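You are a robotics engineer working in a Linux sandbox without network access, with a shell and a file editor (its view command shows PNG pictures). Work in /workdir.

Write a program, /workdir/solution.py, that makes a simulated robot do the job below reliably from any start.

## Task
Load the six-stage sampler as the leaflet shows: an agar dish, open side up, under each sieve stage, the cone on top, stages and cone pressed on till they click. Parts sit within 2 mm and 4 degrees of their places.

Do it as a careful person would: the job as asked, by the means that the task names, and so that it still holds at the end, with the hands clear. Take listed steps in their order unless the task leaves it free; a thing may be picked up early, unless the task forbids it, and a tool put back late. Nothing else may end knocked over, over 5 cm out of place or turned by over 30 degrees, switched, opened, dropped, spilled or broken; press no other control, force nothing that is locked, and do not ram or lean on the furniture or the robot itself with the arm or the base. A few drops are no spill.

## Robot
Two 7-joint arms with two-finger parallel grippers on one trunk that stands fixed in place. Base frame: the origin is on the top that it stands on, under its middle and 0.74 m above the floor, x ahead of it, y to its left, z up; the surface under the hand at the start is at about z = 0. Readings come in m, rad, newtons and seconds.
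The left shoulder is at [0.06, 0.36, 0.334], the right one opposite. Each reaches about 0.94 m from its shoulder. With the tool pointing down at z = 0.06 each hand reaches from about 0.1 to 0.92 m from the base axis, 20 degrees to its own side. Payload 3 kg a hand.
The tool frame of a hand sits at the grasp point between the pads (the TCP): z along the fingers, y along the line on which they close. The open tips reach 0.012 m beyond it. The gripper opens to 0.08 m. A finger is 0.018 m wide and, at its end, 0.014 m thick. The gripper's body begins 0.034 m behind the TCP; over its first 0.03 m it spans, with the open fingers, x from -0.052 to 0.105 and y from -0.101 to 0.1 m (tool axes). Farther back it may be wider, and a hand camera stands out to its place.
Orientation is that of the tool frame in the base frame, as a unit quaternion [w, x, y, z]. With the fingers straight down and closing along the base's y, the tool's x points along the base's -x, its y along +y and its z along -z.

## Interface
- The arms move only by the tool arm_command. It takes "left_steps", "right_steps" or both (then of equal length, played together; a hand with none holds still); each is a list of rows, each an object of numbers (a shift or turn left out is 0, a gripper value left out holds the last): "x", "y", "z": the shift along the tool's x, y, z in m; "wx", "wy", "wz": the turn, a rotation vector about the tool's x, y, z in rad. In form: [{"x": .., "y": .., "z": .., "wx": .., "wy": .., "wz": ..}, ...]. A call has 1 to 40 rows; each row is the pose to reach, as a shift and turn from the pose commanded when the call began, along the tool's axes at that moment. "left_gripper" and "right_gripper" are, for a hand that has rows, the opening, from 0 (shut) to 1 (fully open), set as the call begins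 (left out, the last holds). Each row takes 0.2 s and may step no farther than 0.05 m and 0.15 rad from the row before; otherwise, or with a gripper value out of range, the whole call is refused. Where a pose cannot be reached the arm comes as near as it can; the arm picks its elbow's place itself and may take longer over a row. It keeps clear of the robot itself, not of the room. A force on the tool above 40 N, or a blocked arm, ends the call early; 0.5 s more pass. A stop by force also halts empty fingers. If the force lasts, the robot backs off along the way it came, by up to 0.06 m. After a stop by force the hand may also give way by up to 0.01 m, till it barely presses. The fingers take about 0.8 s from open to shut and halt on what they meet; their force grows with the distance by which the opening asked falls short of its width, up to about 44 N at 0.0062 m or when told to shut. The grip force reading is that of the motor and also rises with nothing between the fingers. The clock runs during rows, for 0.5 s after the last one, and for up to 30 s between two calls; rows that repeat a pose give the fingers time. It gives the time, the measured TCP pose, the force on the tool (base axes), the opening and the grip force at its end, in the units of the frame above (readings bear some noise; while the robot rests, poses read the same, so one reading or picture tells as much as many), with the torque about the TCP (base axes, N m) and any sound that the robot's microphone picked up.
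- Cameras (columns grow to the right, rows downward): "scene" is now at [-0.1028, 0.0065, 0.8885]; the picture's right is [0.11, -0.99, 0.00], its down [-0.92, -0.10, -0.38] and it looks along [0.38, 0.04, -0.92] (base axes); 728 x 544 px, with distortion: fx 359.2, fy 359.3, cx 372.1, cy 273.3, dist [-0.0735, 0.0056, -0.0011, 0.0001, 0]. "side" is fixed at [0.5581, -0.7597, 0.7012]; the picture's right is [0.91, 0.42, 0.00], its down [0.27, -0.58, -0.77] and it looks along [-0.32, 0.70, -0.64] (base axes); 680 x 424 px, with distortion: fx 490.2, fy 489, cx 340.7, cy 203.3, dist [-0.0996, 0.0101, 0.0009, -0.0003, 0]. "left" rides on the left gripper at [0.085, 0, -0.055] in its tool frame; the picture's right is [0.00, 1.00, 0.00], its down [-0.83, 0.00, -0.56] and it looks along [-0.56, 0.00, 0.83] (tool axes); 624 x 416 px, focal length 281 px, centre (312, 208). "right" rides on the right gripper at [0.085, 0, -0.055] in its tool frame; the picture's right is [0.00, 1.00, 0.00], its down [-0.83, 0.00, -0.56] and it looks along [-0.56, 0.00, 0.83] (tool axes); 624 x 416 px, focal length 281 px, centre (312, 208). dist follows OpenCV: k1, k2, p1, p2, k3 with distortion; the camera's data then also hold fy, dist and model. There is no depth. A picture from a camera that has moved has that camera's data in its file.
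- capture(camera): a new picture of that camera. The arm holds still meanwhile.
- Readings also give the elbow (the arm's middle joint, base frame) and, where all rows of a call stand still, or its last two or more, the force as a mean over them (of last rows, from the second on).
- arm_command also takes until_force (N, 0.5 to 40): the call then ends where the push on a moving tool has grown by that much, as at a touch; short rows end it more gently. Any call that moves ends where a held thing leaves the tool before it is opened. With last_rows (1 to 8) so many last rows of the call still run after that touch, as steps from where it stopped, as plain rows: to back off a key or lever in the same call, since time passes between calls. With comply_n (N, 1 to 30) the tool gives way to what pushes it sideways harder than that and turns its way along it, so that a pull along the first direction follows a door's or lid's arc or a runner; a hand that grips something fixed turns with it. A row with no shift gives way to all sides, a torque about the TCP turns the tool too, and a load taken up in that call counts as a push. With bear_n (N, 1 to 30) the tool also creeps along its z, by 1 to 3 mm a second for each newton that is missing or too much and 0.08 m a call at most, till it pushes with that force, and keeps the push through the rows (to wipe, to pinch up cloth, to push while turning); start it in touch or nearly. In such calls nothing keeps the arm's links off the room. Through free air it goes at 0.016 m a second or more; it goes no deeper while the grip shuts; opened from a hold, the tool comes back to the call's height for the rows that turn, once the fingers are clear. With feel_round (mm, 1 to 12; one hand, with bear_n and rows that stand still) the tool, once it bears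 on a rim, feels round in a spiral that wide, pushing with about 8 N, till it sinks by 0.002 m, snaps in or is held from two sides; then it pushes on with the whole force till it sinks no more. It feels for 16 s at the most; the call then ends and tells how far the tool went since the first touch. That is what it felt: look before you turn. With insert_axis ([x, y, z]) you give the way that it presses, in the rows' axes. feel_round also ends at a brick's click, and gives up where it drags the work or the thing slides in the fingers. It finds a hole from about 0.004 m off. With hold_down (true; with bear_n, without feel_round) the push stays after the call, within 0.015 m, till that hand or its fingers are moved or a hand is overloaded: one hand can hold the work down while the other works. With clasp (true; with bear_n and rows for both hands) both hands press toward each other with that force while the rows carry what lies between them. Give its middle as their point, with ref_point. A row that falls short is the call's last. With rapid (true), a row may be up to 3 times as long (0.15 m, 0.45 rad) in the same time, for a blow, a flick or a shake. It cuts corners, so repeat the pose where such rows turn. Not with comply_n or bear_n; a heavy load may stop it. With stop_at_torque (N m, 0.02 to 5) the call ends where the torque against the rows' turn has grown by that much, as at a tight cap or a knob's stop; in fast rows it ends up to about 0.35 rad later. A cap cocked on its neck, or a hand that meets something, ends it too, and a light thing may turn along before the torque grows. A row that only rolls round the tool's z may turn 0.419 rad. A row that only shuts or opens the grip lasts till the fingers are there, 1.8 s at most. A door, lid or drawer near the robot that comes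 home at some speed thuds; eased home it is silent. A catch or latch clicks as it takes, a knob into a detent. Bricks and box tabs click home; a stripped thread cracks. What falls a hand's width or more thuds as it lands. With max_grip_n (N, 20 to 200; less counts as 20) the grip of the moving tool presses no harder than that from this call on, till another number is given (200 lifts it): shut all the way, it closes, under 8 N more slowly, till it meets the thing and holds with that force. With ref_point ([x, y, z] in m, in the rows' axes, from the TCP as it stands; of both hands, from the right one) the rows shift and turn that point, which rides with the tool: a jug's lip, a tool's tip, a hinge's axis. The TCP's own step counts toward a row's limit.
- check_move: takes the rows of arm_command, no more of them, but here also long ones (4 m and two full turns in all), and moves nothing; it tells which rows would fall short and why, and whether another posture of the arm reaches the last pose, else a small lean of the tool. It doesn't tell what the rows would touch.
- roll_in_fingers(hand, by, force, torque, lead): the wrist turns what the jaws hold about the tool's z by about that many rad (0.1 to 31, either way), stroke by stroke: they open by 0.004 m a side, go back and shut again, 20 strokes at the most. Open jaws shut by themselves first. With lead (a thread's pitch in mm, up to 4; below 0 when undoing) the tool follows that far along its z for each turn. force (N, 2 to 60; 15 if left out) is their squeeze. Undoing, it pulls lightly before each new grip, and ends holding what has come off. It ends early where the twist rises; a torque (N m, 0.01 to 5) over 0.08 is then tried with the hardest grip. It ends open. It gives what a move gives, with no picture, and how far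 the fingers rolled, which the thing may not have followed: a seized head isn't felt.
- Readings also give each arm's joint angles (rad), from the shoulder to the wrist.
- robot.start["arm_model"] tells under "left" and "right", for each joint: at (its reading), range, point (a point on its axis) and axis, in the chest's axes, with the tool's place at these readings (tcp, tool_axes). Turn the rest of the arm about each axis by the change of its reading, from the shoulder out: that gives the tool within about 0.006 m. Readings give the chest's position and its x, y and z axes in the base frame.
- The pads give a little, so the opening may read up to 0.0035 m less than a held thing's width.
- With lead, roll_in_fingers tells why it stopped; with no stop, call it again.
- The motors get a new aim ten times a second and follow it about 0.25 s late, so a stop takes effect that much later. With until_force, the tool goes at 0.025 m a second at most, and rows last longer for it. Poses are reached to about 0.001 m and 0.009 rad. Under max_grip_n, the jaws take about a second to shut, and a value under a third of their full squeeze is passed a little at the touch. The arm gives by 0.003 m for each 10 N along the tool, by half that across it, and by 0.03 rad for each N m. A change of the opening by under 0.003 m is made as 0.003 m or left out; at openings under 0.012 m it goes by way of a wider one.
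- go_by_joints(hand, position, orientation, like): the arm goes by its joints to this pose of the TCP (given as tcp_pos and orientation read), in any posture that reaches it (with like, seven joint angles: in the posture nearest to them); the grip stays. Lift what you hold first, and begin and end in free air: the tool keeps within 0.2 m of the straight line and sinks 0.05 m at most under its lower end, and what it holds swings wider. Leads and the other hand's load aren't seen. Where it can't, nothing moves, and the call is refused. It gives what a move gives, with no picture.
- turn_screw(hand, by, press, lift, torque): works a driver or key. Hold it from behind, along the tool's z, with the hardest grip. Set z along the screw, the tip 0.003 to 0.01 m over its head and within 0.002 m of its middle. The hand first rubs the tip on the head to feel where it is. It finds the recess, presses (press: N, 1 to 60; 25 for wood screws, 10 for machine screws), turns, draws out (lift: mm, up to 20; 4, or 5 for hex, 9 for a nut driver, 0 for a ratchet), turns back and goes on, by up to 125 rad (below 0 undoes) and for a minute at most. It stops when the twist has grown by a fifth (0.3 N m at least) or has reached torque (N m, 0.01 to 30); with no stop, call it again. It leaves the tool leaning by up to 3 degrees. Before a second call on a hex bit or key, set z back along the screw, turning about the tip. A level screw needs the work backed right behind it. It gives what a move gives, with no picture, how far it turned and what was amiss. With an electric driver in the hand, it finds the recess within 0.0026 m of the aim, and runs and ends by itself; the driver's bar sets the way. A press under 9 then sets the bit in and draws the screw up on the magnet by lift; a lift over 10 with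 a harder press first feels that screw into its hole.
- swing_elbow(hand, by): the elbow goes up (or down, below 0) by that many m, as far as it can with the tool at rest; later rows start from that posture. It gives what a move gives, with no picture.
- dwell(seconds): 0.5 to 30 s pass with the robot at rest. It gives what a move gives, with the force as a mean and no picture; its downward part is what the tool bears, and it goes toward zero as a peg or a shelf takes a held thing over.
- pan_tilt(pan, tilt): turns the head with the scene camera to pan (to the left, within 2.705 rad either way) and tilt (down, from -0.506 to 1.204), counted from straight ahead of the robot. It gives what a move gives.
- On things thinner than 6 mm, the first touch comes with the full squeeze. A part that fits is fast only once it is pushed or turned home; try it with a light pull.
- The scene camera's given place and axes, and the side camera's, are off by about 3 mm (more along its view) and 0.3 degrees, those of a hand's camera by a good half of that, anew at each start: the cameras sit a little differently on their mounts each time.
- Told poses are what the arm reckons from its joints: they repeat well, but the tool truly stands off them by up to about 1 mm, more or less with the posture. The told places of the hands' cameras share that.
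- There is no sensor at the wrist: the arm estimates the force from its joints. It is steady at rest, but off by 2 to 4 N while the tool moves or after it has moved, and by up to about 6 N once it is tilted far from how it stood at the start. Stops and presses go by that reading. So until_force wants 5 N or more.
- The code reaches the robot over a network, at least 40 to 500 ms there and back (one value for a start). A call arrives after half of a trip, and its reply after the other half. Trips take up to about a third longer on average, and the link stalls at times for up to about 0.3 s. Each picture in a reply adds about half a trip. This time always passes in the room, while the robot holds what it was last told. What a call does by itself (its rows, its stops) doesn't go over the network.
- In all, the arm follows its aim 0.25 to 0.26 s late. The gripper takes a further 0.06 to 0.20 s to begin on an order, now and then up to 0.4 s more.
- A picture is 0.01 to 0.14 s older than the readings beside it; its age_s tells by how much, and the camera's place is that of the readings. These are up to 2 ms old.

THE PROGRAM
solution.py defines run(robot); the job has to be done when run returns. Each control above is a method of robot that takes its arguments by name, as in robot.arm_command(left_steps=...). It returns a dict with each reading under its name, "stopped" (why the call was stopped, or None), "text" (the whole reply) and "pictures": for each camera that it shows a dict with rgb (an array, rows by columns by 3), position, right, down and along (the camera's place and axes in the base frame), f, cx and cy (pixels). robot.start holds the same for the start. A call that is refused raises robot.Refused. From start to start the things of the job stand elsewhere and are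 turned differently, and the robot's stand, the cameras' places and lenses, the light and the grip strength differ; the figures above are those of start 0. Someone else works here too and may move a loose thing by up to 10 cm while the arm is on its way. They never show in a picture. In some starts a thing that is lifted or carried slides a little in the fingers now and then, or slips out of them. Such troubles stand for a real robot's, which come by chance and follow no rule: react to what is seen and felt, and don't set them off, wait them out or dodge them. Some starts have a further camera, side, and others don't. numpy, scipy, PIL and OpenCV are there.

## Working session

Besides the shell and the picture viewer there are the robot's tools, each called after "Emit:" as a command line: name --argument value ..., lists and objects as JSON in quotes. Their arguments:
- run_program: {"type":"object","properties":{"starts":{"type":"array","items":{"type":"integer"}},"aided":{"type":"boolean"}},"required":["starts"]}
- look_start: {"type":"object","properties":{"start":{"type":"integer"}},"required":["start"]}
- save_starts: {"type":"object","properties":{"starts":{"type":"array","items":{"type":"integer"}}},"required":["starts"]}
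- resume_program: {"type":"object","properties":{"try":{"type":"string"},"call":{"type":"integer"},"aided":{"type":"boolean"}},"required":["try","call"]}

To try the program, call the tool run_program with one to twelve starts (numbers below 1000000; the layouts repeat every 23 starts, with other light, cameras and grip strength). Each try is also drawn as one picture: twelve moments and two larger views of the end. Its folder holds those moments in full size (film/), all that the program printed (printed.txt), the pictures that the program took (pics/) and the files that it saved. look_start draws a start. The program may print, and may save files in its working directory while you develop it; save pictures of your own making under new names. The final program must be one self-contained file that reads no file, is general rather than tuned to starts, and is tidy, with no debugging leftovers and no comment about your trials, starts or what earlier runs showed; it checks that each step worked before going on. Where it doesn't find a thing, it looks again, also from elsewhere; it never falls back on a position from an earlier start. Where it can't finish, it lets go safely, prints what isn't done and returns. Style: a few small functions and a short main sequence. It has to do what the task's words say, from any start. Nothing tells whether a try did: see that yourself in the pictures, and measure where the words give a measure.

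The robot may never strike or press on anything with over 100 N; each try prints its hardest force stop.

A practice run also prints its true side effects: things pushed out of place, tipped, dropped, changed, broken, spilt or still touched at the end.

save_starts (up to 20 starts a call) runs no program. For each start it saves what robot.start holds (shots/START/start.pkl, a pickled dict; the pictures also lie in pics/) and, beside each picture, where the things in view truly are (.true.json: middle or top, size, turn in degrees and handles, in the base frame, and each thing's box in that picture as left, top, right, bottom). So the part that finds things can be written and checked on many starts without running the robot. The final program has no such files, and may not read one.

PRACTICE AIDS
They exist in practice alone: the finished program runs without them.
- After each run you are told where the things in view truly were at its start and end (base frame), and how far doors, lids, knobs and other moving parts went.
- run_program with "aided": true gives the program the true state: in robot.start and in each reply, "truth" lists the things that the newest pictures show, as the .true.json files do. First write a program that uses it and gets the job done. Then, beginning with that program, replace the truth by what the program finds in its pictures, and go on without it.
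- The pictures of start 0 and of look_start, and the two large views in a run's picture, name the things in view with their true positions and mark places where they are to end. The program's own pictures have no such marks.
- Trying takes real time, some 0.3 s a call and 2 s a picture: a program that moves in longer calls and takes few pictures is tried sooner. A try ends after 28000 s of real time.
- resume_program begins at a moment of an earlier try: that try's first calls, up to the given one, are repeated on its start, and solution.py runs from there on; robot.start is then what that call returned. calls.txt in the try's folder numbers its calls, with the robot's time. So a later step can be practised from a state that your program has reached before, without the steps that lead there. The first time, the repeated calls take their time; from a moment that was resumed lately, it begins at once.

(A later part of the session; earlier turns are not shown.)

Emit:
run_program --starts '[92,93,94,95,96,97,98,99,100,101,102,103]'

```text
start 92: the program ran to its end; ended at 1143 s after 631 calls; force stops 0; side effects: none; picture: runs/057_start92/film.png
truly, at the start (base frame, m): small agar dish middle [0.448, -0.236, 0.007], turned 49.0 degrees; small agar dish middle [0.304, -0.223, 0.011], turned 42.0 degrees; small agar dish middle [0.353, -0.066, 0.007], turned 83.0 degrees; small agar dish middle [0.282, -0.089, 0.007], turned 124.0 degrees; small agar dish middle [0.419, -0.134, 0.007], turned 15.0 degrees; small agar dish middle [0.166, -0.45, 0.007], turned -10.0 degrees; sieve stage middle [0.387, 0.302, 0.015], turned -7.0 degrees; sieve stage middle [0.192, 0.393, 0.015], turned -44.0 degrees; sieve stage middle [0.292, 0.393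, 0.015], turned -162.0 degrees; sieve stage middle [0.192, 0.147, 0.015], turned -74.0 degrees; sieve stage middle [0.007, 0.207, 0.015], turned 27.0 degrees; sieve stage middle [0.361, 0.169, 0.015], turned -158.0 degrees; inlet cone middle [0.351, 0.065, 0.026], turned -91.0 degrees; leaflet middle [0.584, 0.122, 0.133], turned -88.0 degrees; dish tray middle [0.312, -0.252, 0.005], turned -86.0 degrees
truly, at the end (base frame, m): small agar dish middle [0.224, -0.003, 0.137], turned 160.0 degrees; small agar dish middle [0.224, -0.003, 0.113], turned 95.0 degrees; small agar dish middle [0.224, -0.003, 0.065], turned 107.0 degrees; small agar dish middle [0.224, -0.003, 0.041], turned 174.0 degrees; small agar dish middle [0.224, -0.003, 0.089], turned 123.0 degrees; small agar dish middle [0.224, -0.003, 0.161], turned 96.0 degrees; sieve stage middle [0.224, -0.003, 0.049], turned -37.0 degrees; sieve stage middle [0.224, -0.003, 0.073], turned -124.0 degrees; sieve stage middle [0.224, -0.003, 0.097], turned 41.0 degrees; sieve stage middle [0.224, -0.003, 0.121], turned -84.0 degrees; sieve stage middle [0.224, -0.003, 0.145], turned 35.0 degrees; sieve stage middle [0.224, -0.003, 0.169], turned -136.0 degrees; inlet cone middle [0.224, -0.003, 0.204], turned -120.0 degrees; dish tray middle [0.312, -0.252, 0.005], turned -86.0 degrees
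Another try with the blue part: it is not where it was looked for.
The sampler is loaded.

start 93: the program ran to its end; ended at 760 s after 572 calls; force stops 1, the hardest at 40 N; side effects: none; picture: runs/057_start93/film.png
truly, at the start (base frame, m): small agar dish middle [0.359, -0.075, 0.007], turned -112.0 degrees; small agar dish middle [0.429, -0.252, 0.007], turned 160.0 degrees; small agar dish middle [0.534, -0.135, 0.007], turned -92.0 degrees; small agar dish middle [0.322, -0.277, 0.011], turned 78.0 degrees; small agar dish middle [0.278, -0.163, 0.011], turned -140.0 degrees; small agar dish middle [0.107, -0.164, 0.007], turned -3.0 degrees; sieve stage middle [0.435, 0.358, 0.015], turned -111.0 degrees; sieve stage middle [0.14, 0.113, 0.015], turned 175.0 degrees; sieve stage middle [0.209, 0.45, 0.015], turned 158.0 degrees; sieve stage middle [0.265, 0.188, 0.015], turned -152.0 degrees; sieve stage middle [0.359, 0.043, 0.015], turned 118.0 degrees; sieve stage middle [0.302, 0.332, 0.015], turned -179.0 degrees; inlet cone middle [0.392, 0.222, 0.026], turned -9.0 degrees; leaflet middle [0.597, 0.178, 0.133], turned -91.0 degrees; dish tray middle [0.294, -0.256, 0.005], turned -95.0 degrees
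truly, at the end (base frame, m): small agar dish middle [0.249, 0.004, 0.041], turned -58.0 degrees; small agar dish middle [0.248, 0.005, 0.137], turned 113.0 degrees; small agar dish middle [0.248, 0.004, 0.161], turned -63.0 degrees; small agar dish middle [0.248, 0.004, 0.113], turned 54.0 degrees; small agar dish middle [0.248, 0.005, 0.065], turned -162.0 degrees; small agar dish middle [0.247, 0.005, 0.089], turned -7.0 degrees; sieve stage middle [0.248, 0.004, 0.049], turned -165.0 degrees; sieve stage middle [0.248, 0.004, 0.073], turned 165.0 degrees; sieve stage middle [0.248, 0.004, 0.097], turned 65.0 degrees; sieve stage middle [0.248, 0.004, 0.121], turned -162.0 degrees; sieve stage middle [0.248, 0.004, 0.145], turned 127.0 degrees; sieve stage middle [0.248, 0.004, 0.169], turned 125.0 degrees; inlet cone middle [0.248, 0.004, 0.204], turned -49.0 degrees
The sampler is loaded.

start 94: the program ran to its end; ended at 893 s after 679 calls; force stops 0; side effects: none; picture: runs/057_start94/film.png
truly, at the start (base frame, m): small agar dish middle [0.101, 0.149, 0.007], turned 157.0 degrees; small agar dish middle [0.386, -0.173, 0.011], turned -48.0 degrees; small agar dish middle [0.308, -0.028, 0.011], turned 156.0 degrees; small agar dish middle [0.316, 0.288, 0.007], turned 159.0 degrees; small agar dish middle [0.424, 0.199, 0.007], turned 163.0 degrees; small agar dish middle [0.125, 0.073, 0.007], turned -37.0 degrees; sieve stage middle [0.259, 0.453, 0.015], turned 29.0 degrees; sieve stage middle [0.128, 0.249, 0.015], turned 98.0 degrees; sieve stage middle [0.376, 0.442, 0.015], turned 131.0 degrees; sieve stage middle [0.34, 0.576, 0.015], turned -73.0 degrees; sieve stage middle [0.213, 0.363, 0.015], turned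 -96.0 degrees; inlet cone middle [0.428, 0.314, 0.026], turned -96.0 degrees; leaflet middle [0.588, 0.346, 0.133], turned -82.0 degrees
truly, at the end (base frame, m): small agar dish middle [0.249, 0.167, 0.065], turned 176.0 degrees; small agar dish middle [0.248, 0.166, 0.137], turned -175.0 degrees; small agar dish middle [0.248, 0.167, 0.041], turned 129.0 degrees; small agar dish middle [0.248, 0.166, 0.113], turned 177.0 degrees; small agar dish middle [0.247, 0.167, 0.089], turned -74.0 degrees; sieve stage middle [0.248, 0.166, 0.049], turned -16.0 degrees; sieve stage middle [0.248, 0.166, 0.073], turned 112.0 degrees; sieve stage middle [0.248, 0.166, 0.097], turned 24.0 degrees; sieve stage middle [0.248, 0.166, 0.121], turned 37.0 degrees; sieve stage middle [0.248, 0.166, 0.146], turned -58.0 degrees; sieve stage middle [0.248, 0.166, 0.17], turned -143.0 degrees; inlet cone middle [0.248, 0.166, 0.205], turned -135.0 degrees; leaflet middle [0.588, 0.346, 0.133], turned -82.0 degrees
Another try with the yellow part: it is not where it was looked for.
The sampler is loaded.

start 95: the program ran to its end; ended at 906 s after 602 calls; force stops 0; side effects: none; picture: runs/057_start95/film.png
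truly, at the start (base frame, m): small agar dish middle [0.328, -0.077, 0.007], turned -72.0 degrees; small agar dish middle [0.513, -0.245, 0.007], turned 5.0 degrees; small agar dish middle [0.186, -0.107, 0.007], turned -125.0 degrees; small agar dish middle [0.399, -0.262, 0.011], turned 174.0 degrees; small agar dish middle [0.482, -0.136, 0.007], turned 109.0 degrees; small agar dish middle [0.325, -0.315, 0.011], turned 22.0 degrees; sieve stage middle [0.399, 0.361, 0.015], turned 116.0 degrees; sieve stage middle [0.216, 0.141, 0.015], turned -165.0 degrees; sieve stage middle [0.207, 0.287, 0.015], turned 161.0 degrees; sieve stage middle [0.426, 0.224, 0.015], turned 146.0 degrees; sieve stage middle [0.432, 0.082, 0.015], turned 170.0 degrees; sieve stage middle [0.303, 0.227, 0.015], turned -67.0 degrees; inlet cone middle [0.512, 0.045, 0.026], turned 107.0 degrees; leaflet middle [0.672, 0.071, 0.133], turned -92.0 degrees; dish tray middle [0.359, -0.255, 0.005], turned -93.0 degrees
truly, at the end (base frame, m): small agar dish middle [0.302, 0.003, 0.041], turned -18.0 degrees; small agar dish middle [0.303, 0.003, 0.161], turned -55.0 degrees; small agar dish middle [0.303, 0.003, 0.065], turned -106.0 degrees; small agar dish middle [0.303, 0.003, 0.113], turned -171.0 degrees; small agar dish middle [0.302, 0.003, 0.089], turned 145.0 degrees; small agar dish middle [0.303, 0.004, 0.137], turned 77.0 degrees; sieve stage middle [0.303, 0.003, 0.049], turned 60.0 degrees; sieve stage middle [0.303, 0.003, 0.073], turned 176.0 degrees; sieve stage middle [0.303, 0.003, 0.097], turned 96.0 degrees; sieve stage middle [0.303, 0.003, 0.121], turned 112.0 degrees; sieve stage middle [0.303, 0.003, 0.145], turned 108.0 degrees; sieve stage middle [0.303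, 0.003, 0.169], turned -94.0 degrees; inlet cone middle [0.303, 0.003, 0.204], turned 86.0 degrees; dish tray middle [0.359, -0.255, 0.005], turned -93.0 degrees
The sampler is loaded.

start 96: the program ran to its end; ended at 929 s after 666 calls; force stops 0; side effects: none; picture: runs/057_start96/film.png
truly, at the start (base frame, m): small agar dish middle [0.344, 0.149, 0.007], turned -119.0 degrees; small agar dish middle [0.391, -0.258, 0.011], turned 69.0 degrees; small agar dish middle [0.122, -0.227, 0.007], turned 107.0 degrees; small agar dish middle [0.414, 0.081, 0.007], turned -11.0 degrees; small agar dish middle [0.472, -0.256, 0.011], turned -83.0 degrees; small agar dish middle [0.371, -0.075, 0.007], turned 157.0 degrees; sieve stage middle [0.447, 0.43, 0.015], turned -78.0 degrees; sieve stage middle [0.202, 0.047, 0.015], turned -59.0 degrees; sieve stage middle [0.197, 0.282, 0.015], turned -34.0 degrees; sieve stage middle [0.322, 0.423, 0.015], turned -55.0 degrees; sieve stage middle [0.315, 0.237, 0.015], turned -24.0 degrees; sieve stage middle [0.261, 0.137, 0.015], turned -76.0 degrees; inlet cone middle [0.41, 0.272, 0.026], turned -91.0 degrees; leaflet middle [0.638, 0.245, 0.133], turned -88.0 degrees; dish tray middle [0.404, -0.272, 0.005], turned -103.0 degrees
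truly, at the end (base frame, m): small agar dish middle [0.3, 0.017, 0.089], turned -106.0 degrees; small agar dish middle [0.3, 0.017, 0.113], turned 127.0 degrees; small agar dish middle [0.3, 0.018, 0.137], turned 100.0 degrees; small agar dish middle [0.3, 0.017, 0.065], turned 0.0 degrees; small agar dish middle [0.301, 0.017, 0.162], turned -6.0 degrees; small agar dish middle [0.301, 0.017, 0.041], turned 115.0 degrees; sieve stage middle [0.3, 0.017, 0.049], turned -136.0 degrees; sieve stage middle [0.3, 0.017, 0.073], turned 38.0 degrees; sieve stage middle [0.3, 0.017, 0.097], turned -48.0 degrees; sieve stage middle [0.3, 0.017, 0.121], turned -123.0 degrees; sieve stage middle [0.3, 0.017, 0.146], turned -25.0 degrees; sieve stage middle [0.3, 0.017, 0.17], turned -87.0 degrees; inlet cone middle [0.3, 0.017, 0.205], turned -131.0 degrees; dish tray middle [0.404, -0.272, 0.005], turned -103.0 degrees
Another try with the black part: it left the fingers.
Another try with the black part: it is not where it was looked for.
Another try with the dish part: the left arm did not arrive (stopped in row 9 (left hand): the held thing left the tool; the commanded pose is now the measured one).
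Another try with the dish part: it is not where it was looked for.
The sampler is loaded.

start 97: the program ran to its end; ended at 791 s after 504 calls; force stops 0; side effects: none; picture: runs/057_start97/film.png
truly, at the start (base frame, m): small agar dish middle [0.278, 0.319, 0.007], turned -110.0 degrees; small agar dish middle [0.383, -0.008, 0.011], turned 177.0 degrees; small agar dish middle [0.188, 0.07, 0.007], turned 49.0 degrees; small agar dish middle [0.515, 0.044, 0.007], turned -38.0 degrees; small agar dish middle [0.621, -0.028, 0.007], turned 123.0 degrees; small agar dish middle [0.505, -0.033, 0.007], turned -176.0 degrees; sieve stage middle [0.44, 0.406, 0.015], turned -22.0 degrees; sieve stage middle [0.416, 0.09, 0.015], turned 1.0 degrees; sieve stage middle [0.474, 0.569, 0.015], turned 126.0 degrees; sieve stage middle [0.244, 0.619, 0.015], turned 18.0 degrees; sieve stage middle [0.338, 0.509, 0.015], turned -154.0 degrees; sieve stage middle [0.257, 0.405, 0.015], turned -155.0 degrees; inlet cone middle [0.497, 0.287, 0.026], turned -109.0 degrees; dish tray middle [0.35, -0.111, 0.005], turned -98.0 degrees; leaflet middle [0.668, 0.294, 0.133], turned -92.0 degrees
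truly, at the end (base frame, m): small agar dish middle [0.303, 0.192, 0.041], turned -108.0 degrees; small agar dish middle [0.303, 0.193, 0.089], turned 163.0 degrees; small agar dish middle [0.304, 0.193, 0.065], turned 42.0 degrees; small agar dish middle [0.303, 0.193, 0.113], turned -6.0 degrees; small agar dish middle [0.621, -0.028, 0.007], turned 123.0 degrees; small agar dish middle [0.303, 0.192, 0.137], turned -111.0 degrees; sieve stage middle [0.303, 0.192, 0.049], turned -45.0 degrees; sieve stage middle [0.303, 0.192, 0.073], turned 3.0 degrees; sieve stage middle [0.303, 0.192, 0.097], turned 65.0 degrees; sieve stage middle [0.303, 0.192, 0.121], turned -70.0 degrees; sieve stage middle [0.303, 0.192, 0.146], turned 143.0 degrees; sieve stage middle [0.257, 0.405, 0.015], turned -155.0 degrees; inlet cone middle [0.497, 0.287, 0.026], turned -109.0 degrees
Not loaded: dish, red, cone; it is out of reach.

start 98: the program ran to its end; ended at 818 s after 655 calls; force stops 0; side effects: none; picture: runs/057_start98/film.png
truly, at the start (base frame, m): small agar dish middle [0.371, 0.016, 0.007], turned 132.0 degrees; small agar dish middle [0.335, -0.22, 0.011], turned -86.0 degrees; small agar dish middle [0.242, -0.131, 0.011], turned -89.0 degrees; small agar dish middle [0.431, -0.152, 0.007], turned 173.0 degrees; small agar dish middle [0.157, 0.012, 0.007], turned -35.0 degrees; small agar dish middle [0.445, -0.263, 0.007], turned -147.0 degrees; sieve stage middle [0.249, 0.525, 0.015], turned 109.0 degrees; sieve stage middle [0.157, 0.261, 0.015], turned 127.0 degrees; sieve stage middle [0.467, 0.408, 0.015], turned 0.0 degrees; sieve stage middle [0.279, 0.244, 0.015], turned -97.0 degrees; sieve stage middle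 [0.357, 0.519, 0.015], turned 149.0 degrees; sieve stage middle [0.172, 0.156, 0.015], turned 4.0 degrees; inlet cone middle [0.474, 0.177, 0.026], turned 28.0 degrees; leaflet middle [0.65, 0.236, 0.133], turned -92.0 degrees
truly, at the end (base frame, m): small agar dish middle [0.285, 0.118, 0.041], turned 141.0 degrees; small agar dish middle [0.284, 0.117, 0.137], turned -22.0 degrees; small agar dish middle [0.285, 0.118, 0.089], turned -24.0 degrees; small agar dish middle [0.284, 0.117, 0.113], turned -143.0 degrees; small agar dish middle [0.284, 0.118, 0.065], turned -28.0 degrees; sieve stage middle [0.285, 0.117, 0.049], turned 20.0 degrees; sieve stage middle [0.285, 0.117, 0.073], turned 124.0 degrees; sieve stage middle [0.285, 0.117, 0.097], turned -54.0 degrees; sieve stage middle [0.285, 0.117, 0.121], turned -93.0 degrees; sieve stage middle [0.285, 0.117, 0.145], turned 73.0 degrees; sieve stage middle [0.285, 0.117, 0.17], turned -62.0 degrees; inlet cone middle [0.285, 0.117, 0.205], turned 4.0 degrees
The sampler is loaded.

start 99: the program ran to its end; ended at 841 s after 600 calls; force stops 0; side effects: none; picture: runs/057_start99/film.png
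truly, at the start (base frame, m): small agar dish middle [0.142, -0.128, 0.007], turned 158.0 degrees; small agar dish middle [0.248, -0.058, 0.007], turned -27.0 degrees; small agar dish middle [0.153, -0.217, 0.007], turned 155.0 degrees; small agar dish middle [0.304, -0.149, 0.011], turned 81.0 degrees; small agar dish middle [0.316, -0.253, 0.011], turned -10.0 degrees; small agar dish middle [0.416, -0.285, 0.011], turned -89.0 degrees; sieve stage middle [0.483, 0.506, 0.015], turned -157.0 degrees; sieve stage middle [0.457, 0.414, 0.015], turned 94.0 degrees; sieve stage middle [0.376, 0.188, 0.015], turned -108.0 degrees; sieve stage middle [0.543, 0.395, 0.015], turned 41.0 degrees; sieve stage middle [0.467, 0.222, 0.015], turned -109.0 degrees; sieve stage middle [0.532, 0.302, 0.015], turned -169.0 degrees; inlet cone middle [0.442, 0.078, 0.026], turned -134.0 degrees; leaflet middle [0.7, 0.207, 0.133], turned -100.0 degrees; dish tray middle [0.368, -0.175, 0.005], turned -101.0 degrees
truly, at the end (base frame, m): small agar dish middle [0.316, 0.063, 0.089], turned -171.0 degrees; small agar dish middle [0.315, 0.064, 0.041], turned -80.0 degrees; small agar dish middle [0.315, 0.065, 0.137], turned -174.0 degrees; small agar dish middle [0.316, 0.064, 0.065], turned 142.0 degrees; small agar dish middle [0.315, 0.064, 0.113], turned 53.0 degrees; small agar dish middle [0.315, 0.064, 0.161], turned -25.0 degrees; sieve stage middle [0.315, 0.064, 0.049], turned 125.0 degrees; sieve stage middle [0.315, 0.064, 0.073], turned 36.0 degrees; sieve stage middle [0.315, 0.064, 0.097], turned -60.0 degrees; sieve stage middle [0.315, 0.064, 0.121], turned -45.0 degrees; sieve stage middle [0.315, 0.064, 0.145], turned -175.0 degrees; sieve stage middle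 [0.315, 0.064, 0.17], turned 149.0 degrees; inlet cone middle [0.315, 0.064, 0.205], turned 137.0 degrees
The sampler is loaded.

start 100: the program ran to its end; ended at 968 s after 687 calls; force stops 0; side effects: none; picture: runs/057_start100/film.png
truly, at the start (base frame, m): small agar dish middle [0.286, -0.17, 0.011], turned 144.0 degrees; small agar dish middle [0.246, -0.019, 0.007], turned -2.0 degrees; small agar dish middle [0.41, -0.048, 0.007], turned -38.0 degrees; small agar dish middle [0.498, 0.045, 0.007], turned -3.0 degrees; small agar dish middle [0.33, -0.404, 0.007], turned 173.0 degrees; small agar dish middle [0.479, -0.186, 0.007], turned -119.0 degrees; sieve stage middle [0.259, 0.353, 0.015], turned -8.0 degrees; sieve stage middle [0.516, 0.27, 0.015], turned -139.0 degrees; sieve stage middle [0.355, 0.389, 0.015], turned -105.0 degrees; sieve stage middle [0.328, 0.257, 0.015], turned 119.0 degrees; sieve stage middle [0.491, 0.115, 0.015], turned -96.0 degrees; sieve stage middle [0.394, 0.132, 0.015], turned 15.0 degrees; inlet cone middle [0.465, 0.367, 0.026], turned 24.0 degrees; leaflet middle [0.664, 0.119, 0.133], turned -99.0 degrees; dish tray middle [0.337, -0.209, 0.005], turned -96.0 degrees
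truly, at the end (base frame, m): small agar dish middle [0.293, 0.053, 0.113], turned 97.0 degrees; small agar dish middle [0.294, 0.051, 0.041], turned 61.0 degrees; small agar dish middle [0.294, 0.052, 0.065], turned -56.0 degrees; small agar dish middle [0.294, 0.052, 0.089], turned -63.0 degrees; small agar dish middle [0.294, 0.051, 0.137], turned -32.0 degrees; sieve stage middle [0.293, 0.052, 0.049], turned -64.0 degrees; sieve stage middle [0.293, 0.052, 0.073], turned 180.0 degrees; sieve stage middle [0.293, 0.052, 0.097], turned 163.0 degrees; sieve stage middle [0.293, 0.052, 0.121], turned 88.0 degrees; sieve stage middle [0.293, 0.052, 0.145], turned -120.0 degrees; sieve stage middle [0.293, 0.052, 0.17], turned 57.0 degrees; inlet cone middle [0.293, 0.052, 0.205], turned -30.0 degrees; dish tray middle [0.337, -0.209, 0.005], turned -96.0 degrees
Another try with the black part: the hand met something on its way down.
Another try with the black part: it left the fingers.
Another try with the black part: it is not where it was looked for.
Another try with the blue part: the left arm did not arrive (stopped in row 6 (left hand): the held thing left the tool; the commanded pose is now the measured one).
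Another try with the blue part: it is not where it was looked for.
The sampler is loaded.

start 101: the program ran to its end; ended at 1022 s after 612 calls; force stops 0; side effects: none; picture: runs/057_start101/film.png
truly, at the start (base frame, m): small agar dish middle [0.271, -0.417, 0.007], turned -174.0 degrees; small agar dish middle [0.478, 0.092, 0.007], turned -148.0 degrees; small agar dish middle [0.467, -0.062, 0.007], turned -164.0 degrees; small agar dish middle [0.189, -0.169, 0.007], turned 139.0 degrees; small agar dish middle [0.293, -0.212, 0.011], turned -18.0 degrees; small agar dish middle [0.149, -0.27, 0.007], turned 164.0 degrees; sieve stage middle [0.428, 0.314, 0.015], turned 172.0 degrees; sieve stage middle [0.327, 0.346, 0.015], turned 67.0 degrees; sieve stage middle [0.506, 0.414, 0.015], turned -88.0 degrees; sieve stage middle [0.215, 0.308, 0.015], turned -175.0 degrees; sieve stage middle [0.397, 0.233, 0.015], turned -86.0 degrees; sieve stage middle [0.367, 0.094, 0.015], turned 128.0 degrees; inlet cone middle [0.166, 0.206, 0.026], turned 93.0 degrees; leaflet middle [0.632, 0.143, 0.133], turned -90.0 degrees; dish tray middle [0.333, -0.203, 0.005], turned -91.0 degrees
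truly, at the end (base frame, m): small agar dish middle [0.269, 0.052, 0.161], turned -96.0 degrees; small agar dish middle [0.269, 0.053, 0.041], turned -171.0 degrees; small agar dish middle [0.269, 0.054, 0.065], turned -71.0 degrees; small agar dish middle [0.269, 0.054, 0.089], turned 117.0 degrees; small agar dish middle [0.269, 0.052, 0.113], turned 45.0 degrees; small agar dish middle [0.27, 0.054, 0.137], turned 174.0 degrees; sieve stage middle [0.269, 0.053, 0.049], turned 114.0 degrees; sieve stage middle [0.269, 0.053, 0.073], turned 14.0 degrees; sieve stage middle [0.269, 0.053, 0.097], turned -142.0 degrees; sieve stage middle [0.269, 0.053, 0.121], turned 132.0 degrees; sieve stage middle [0.269, 0.053, 0.145], turned -120.0 degrees; sieve stage middle [0.269, 0.053, 0.169], turned -160.0 degrees; inlet cone middle [0.269, 0.053, 0.205], turned 162.0 degrees; dish tray middle [0.333, -0.203, 0.005], turned -91.0 degrees
The sampler is loaded.

start 102: the program ran to its end; ended at 856 s after 582 calls; force stops 0; side effects: none; picture: runs/057_start102/film.png
truly, at the start (base frame, m): small agar dish middle [0.257, -0.121, 0.011], turned 12.0 degrees; small agar dish middle [0.439, 0.177, 0.007], turned 25.0 degrees; small agar dish middle [0.361, -0.345, 0.007], turned 3.0 degrees; small agar dish middle [0.243, -0.201, 0.011], turned -45.0 degrees; small agar dish middle [0.44, -0.18, 0.007], turned -31.0 degrees; small agar dish middle [0.458, -0.096, 0.007], turned 81.0 degrees; sieve stage middle [0.39, 0.307, 0.015], turned -172.0 degrees; sieve stage middle [0.174, 0.234, 0.015], turned -52.0 degrees; sieve stage middle [0.44, 0.566, 0.015], turned -173.0 degrees; sieve stage middle [0.1, 0.553, 0.015], turned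 -121.0 degrees; sieve stage middle [0.451, 0.427, 0.015], turned -159.0 degrees; sieve stage middle [0.319, 0.417, 0.015], turned -88.0 degrees; inlet cone middle [0.355, 0.075, 0.026], turned -148.0 degrees; leaflet middle [0.603, 0.324, 0.133], turned -92.0 degrees
truly, at the end (base frame, m): small agar dish middle [0.246, 0.125, 0.065], turned 82.0 degrees; small agar dish middle [0.244, 0.125, 0.041], turned 70.0 degrees; small agar dish middle [0.245, 0.125, 0.162], turned 69.0 degrees; small agar dish middle [0.245, 0.125, 0.113], turned 18.0 degrees; small agar dish middle [0.245, 0.124, 0.137], turned 84.0 degrees; small agar dish middle [0.245, 0.124, 0.089], turned 168.0 degrees; sieve stage middle [0.245, 0.125, 0.049], turned 136.0 degrees; sieve stage middle [0.245, 0.125, 0.073], turned 24.0 degrees; sieve stage middle [0.245, 0.125, 0.097], turned 106.0 degrees; sieve stage middle [0.245, 0.125, 0.121], turned 109.0 degrees; sieve stage middle [0.245, 0.125, 0.146], turned 139.0 degrees; sieve stage middle [0.245, 0.125, 0.17], turned -152.0 degrees; inlet cone middle [0.245, 0.125, 0.205], turned 174.0 degrees; leaflet middle [0.603, 0.324, 0.133], turned -92.0 degrees
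Another try with the dish part: the fingers did not close on it.
The sampler is loaded.

start 103: the program ran to its end; ended at 819 s after 622 calls; force stops 0; side effects: none; picture: runs/057_start103/film.png
truly, at the start (base frame, m): small agar dish middle [0.403, 0.012, 0.007], turned -148.0 degrees; small agar dish middle [0.117, 0.001, 0.007], turned 45.0 degrees; small agar dish middle [0.499, -0.185, 0.007], turned -73.0 degrees; small agar dish middle [0.331, -0.14, 0.011], turned -86.0 degrees; small agar dish middle [0.379, -0.243, 0.011], turned -91.0 degrees; small agar dish middle [0.417, -0.366, 0.007], turned 159.0 degrees; sieve stage middle [0.468, 0.308, 0.015], turned 91.0 degrees; sieve stage middle [0.37, 0.176, 0.015], turned -63.0 degrees; sieve stage middle [0.379, 0.288, 0.015], turned -85.0 degrees; sieve stage middle [0.47, 0.183, 0.015], turned -170.0 degrees; sieve stage middle [0.201, 0.219, 0.015], turned -122.0 degrees; sieve stage middle [0.183, 0.1, 0.015], turned -116.0 degrees; inlet cone middle [0.234, 0.341, 0.026], turned -164.0 degrees; leaflet middle [0.649, 0.168, 0.133], turned -86.0 degrees; dish tray middle [0.361, -0.18, 0.005], turned -93.0 degrees
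truly, at the end (base frame, m): small agar dish middle [0.305, 0.078, 0.041], turned 147.0 degrees; small agar dish middle [0.305, 0.079, 0.065], turned 52.0 degrees; small agar dish middle [0.304, 0.079, 0.113], turned 50.0 degrees; small agar dish middle [0.305, 0.078, 0.089], turned -18.0 degrees; small agar dish middle [0.305, 0.079, 0.137], turned -33.0 degrees; small agar dish middle [0.305, 0.079, 0.162], turned 168.0 degrees; sieve stage middle [0.305, 0.078, 0.049], turned 50.0 degrees; sieve stage middle [0.305, 0.078, 0.073], turned -123.0 degrees; sieve stage middle [0.305, 0.078, 0.097], turned -121.0 degrees; sieve stage middle [0.305, 0.078, 0.121], turned 165.0 degrees; sieve stage middle [0.305, 0.078, 0.146], turned -164.0 degrees; sieve stage middle [0.305, 0.078, 0.17], turned -173.0 degrees; inlet cone middle [0.305, 0.078, 0.205], turned 154.0 degrees
Another try with the purple part: it left the fingers.
Another try with the purple part: it is not where it was looked for.
The sampler is loaded.
```

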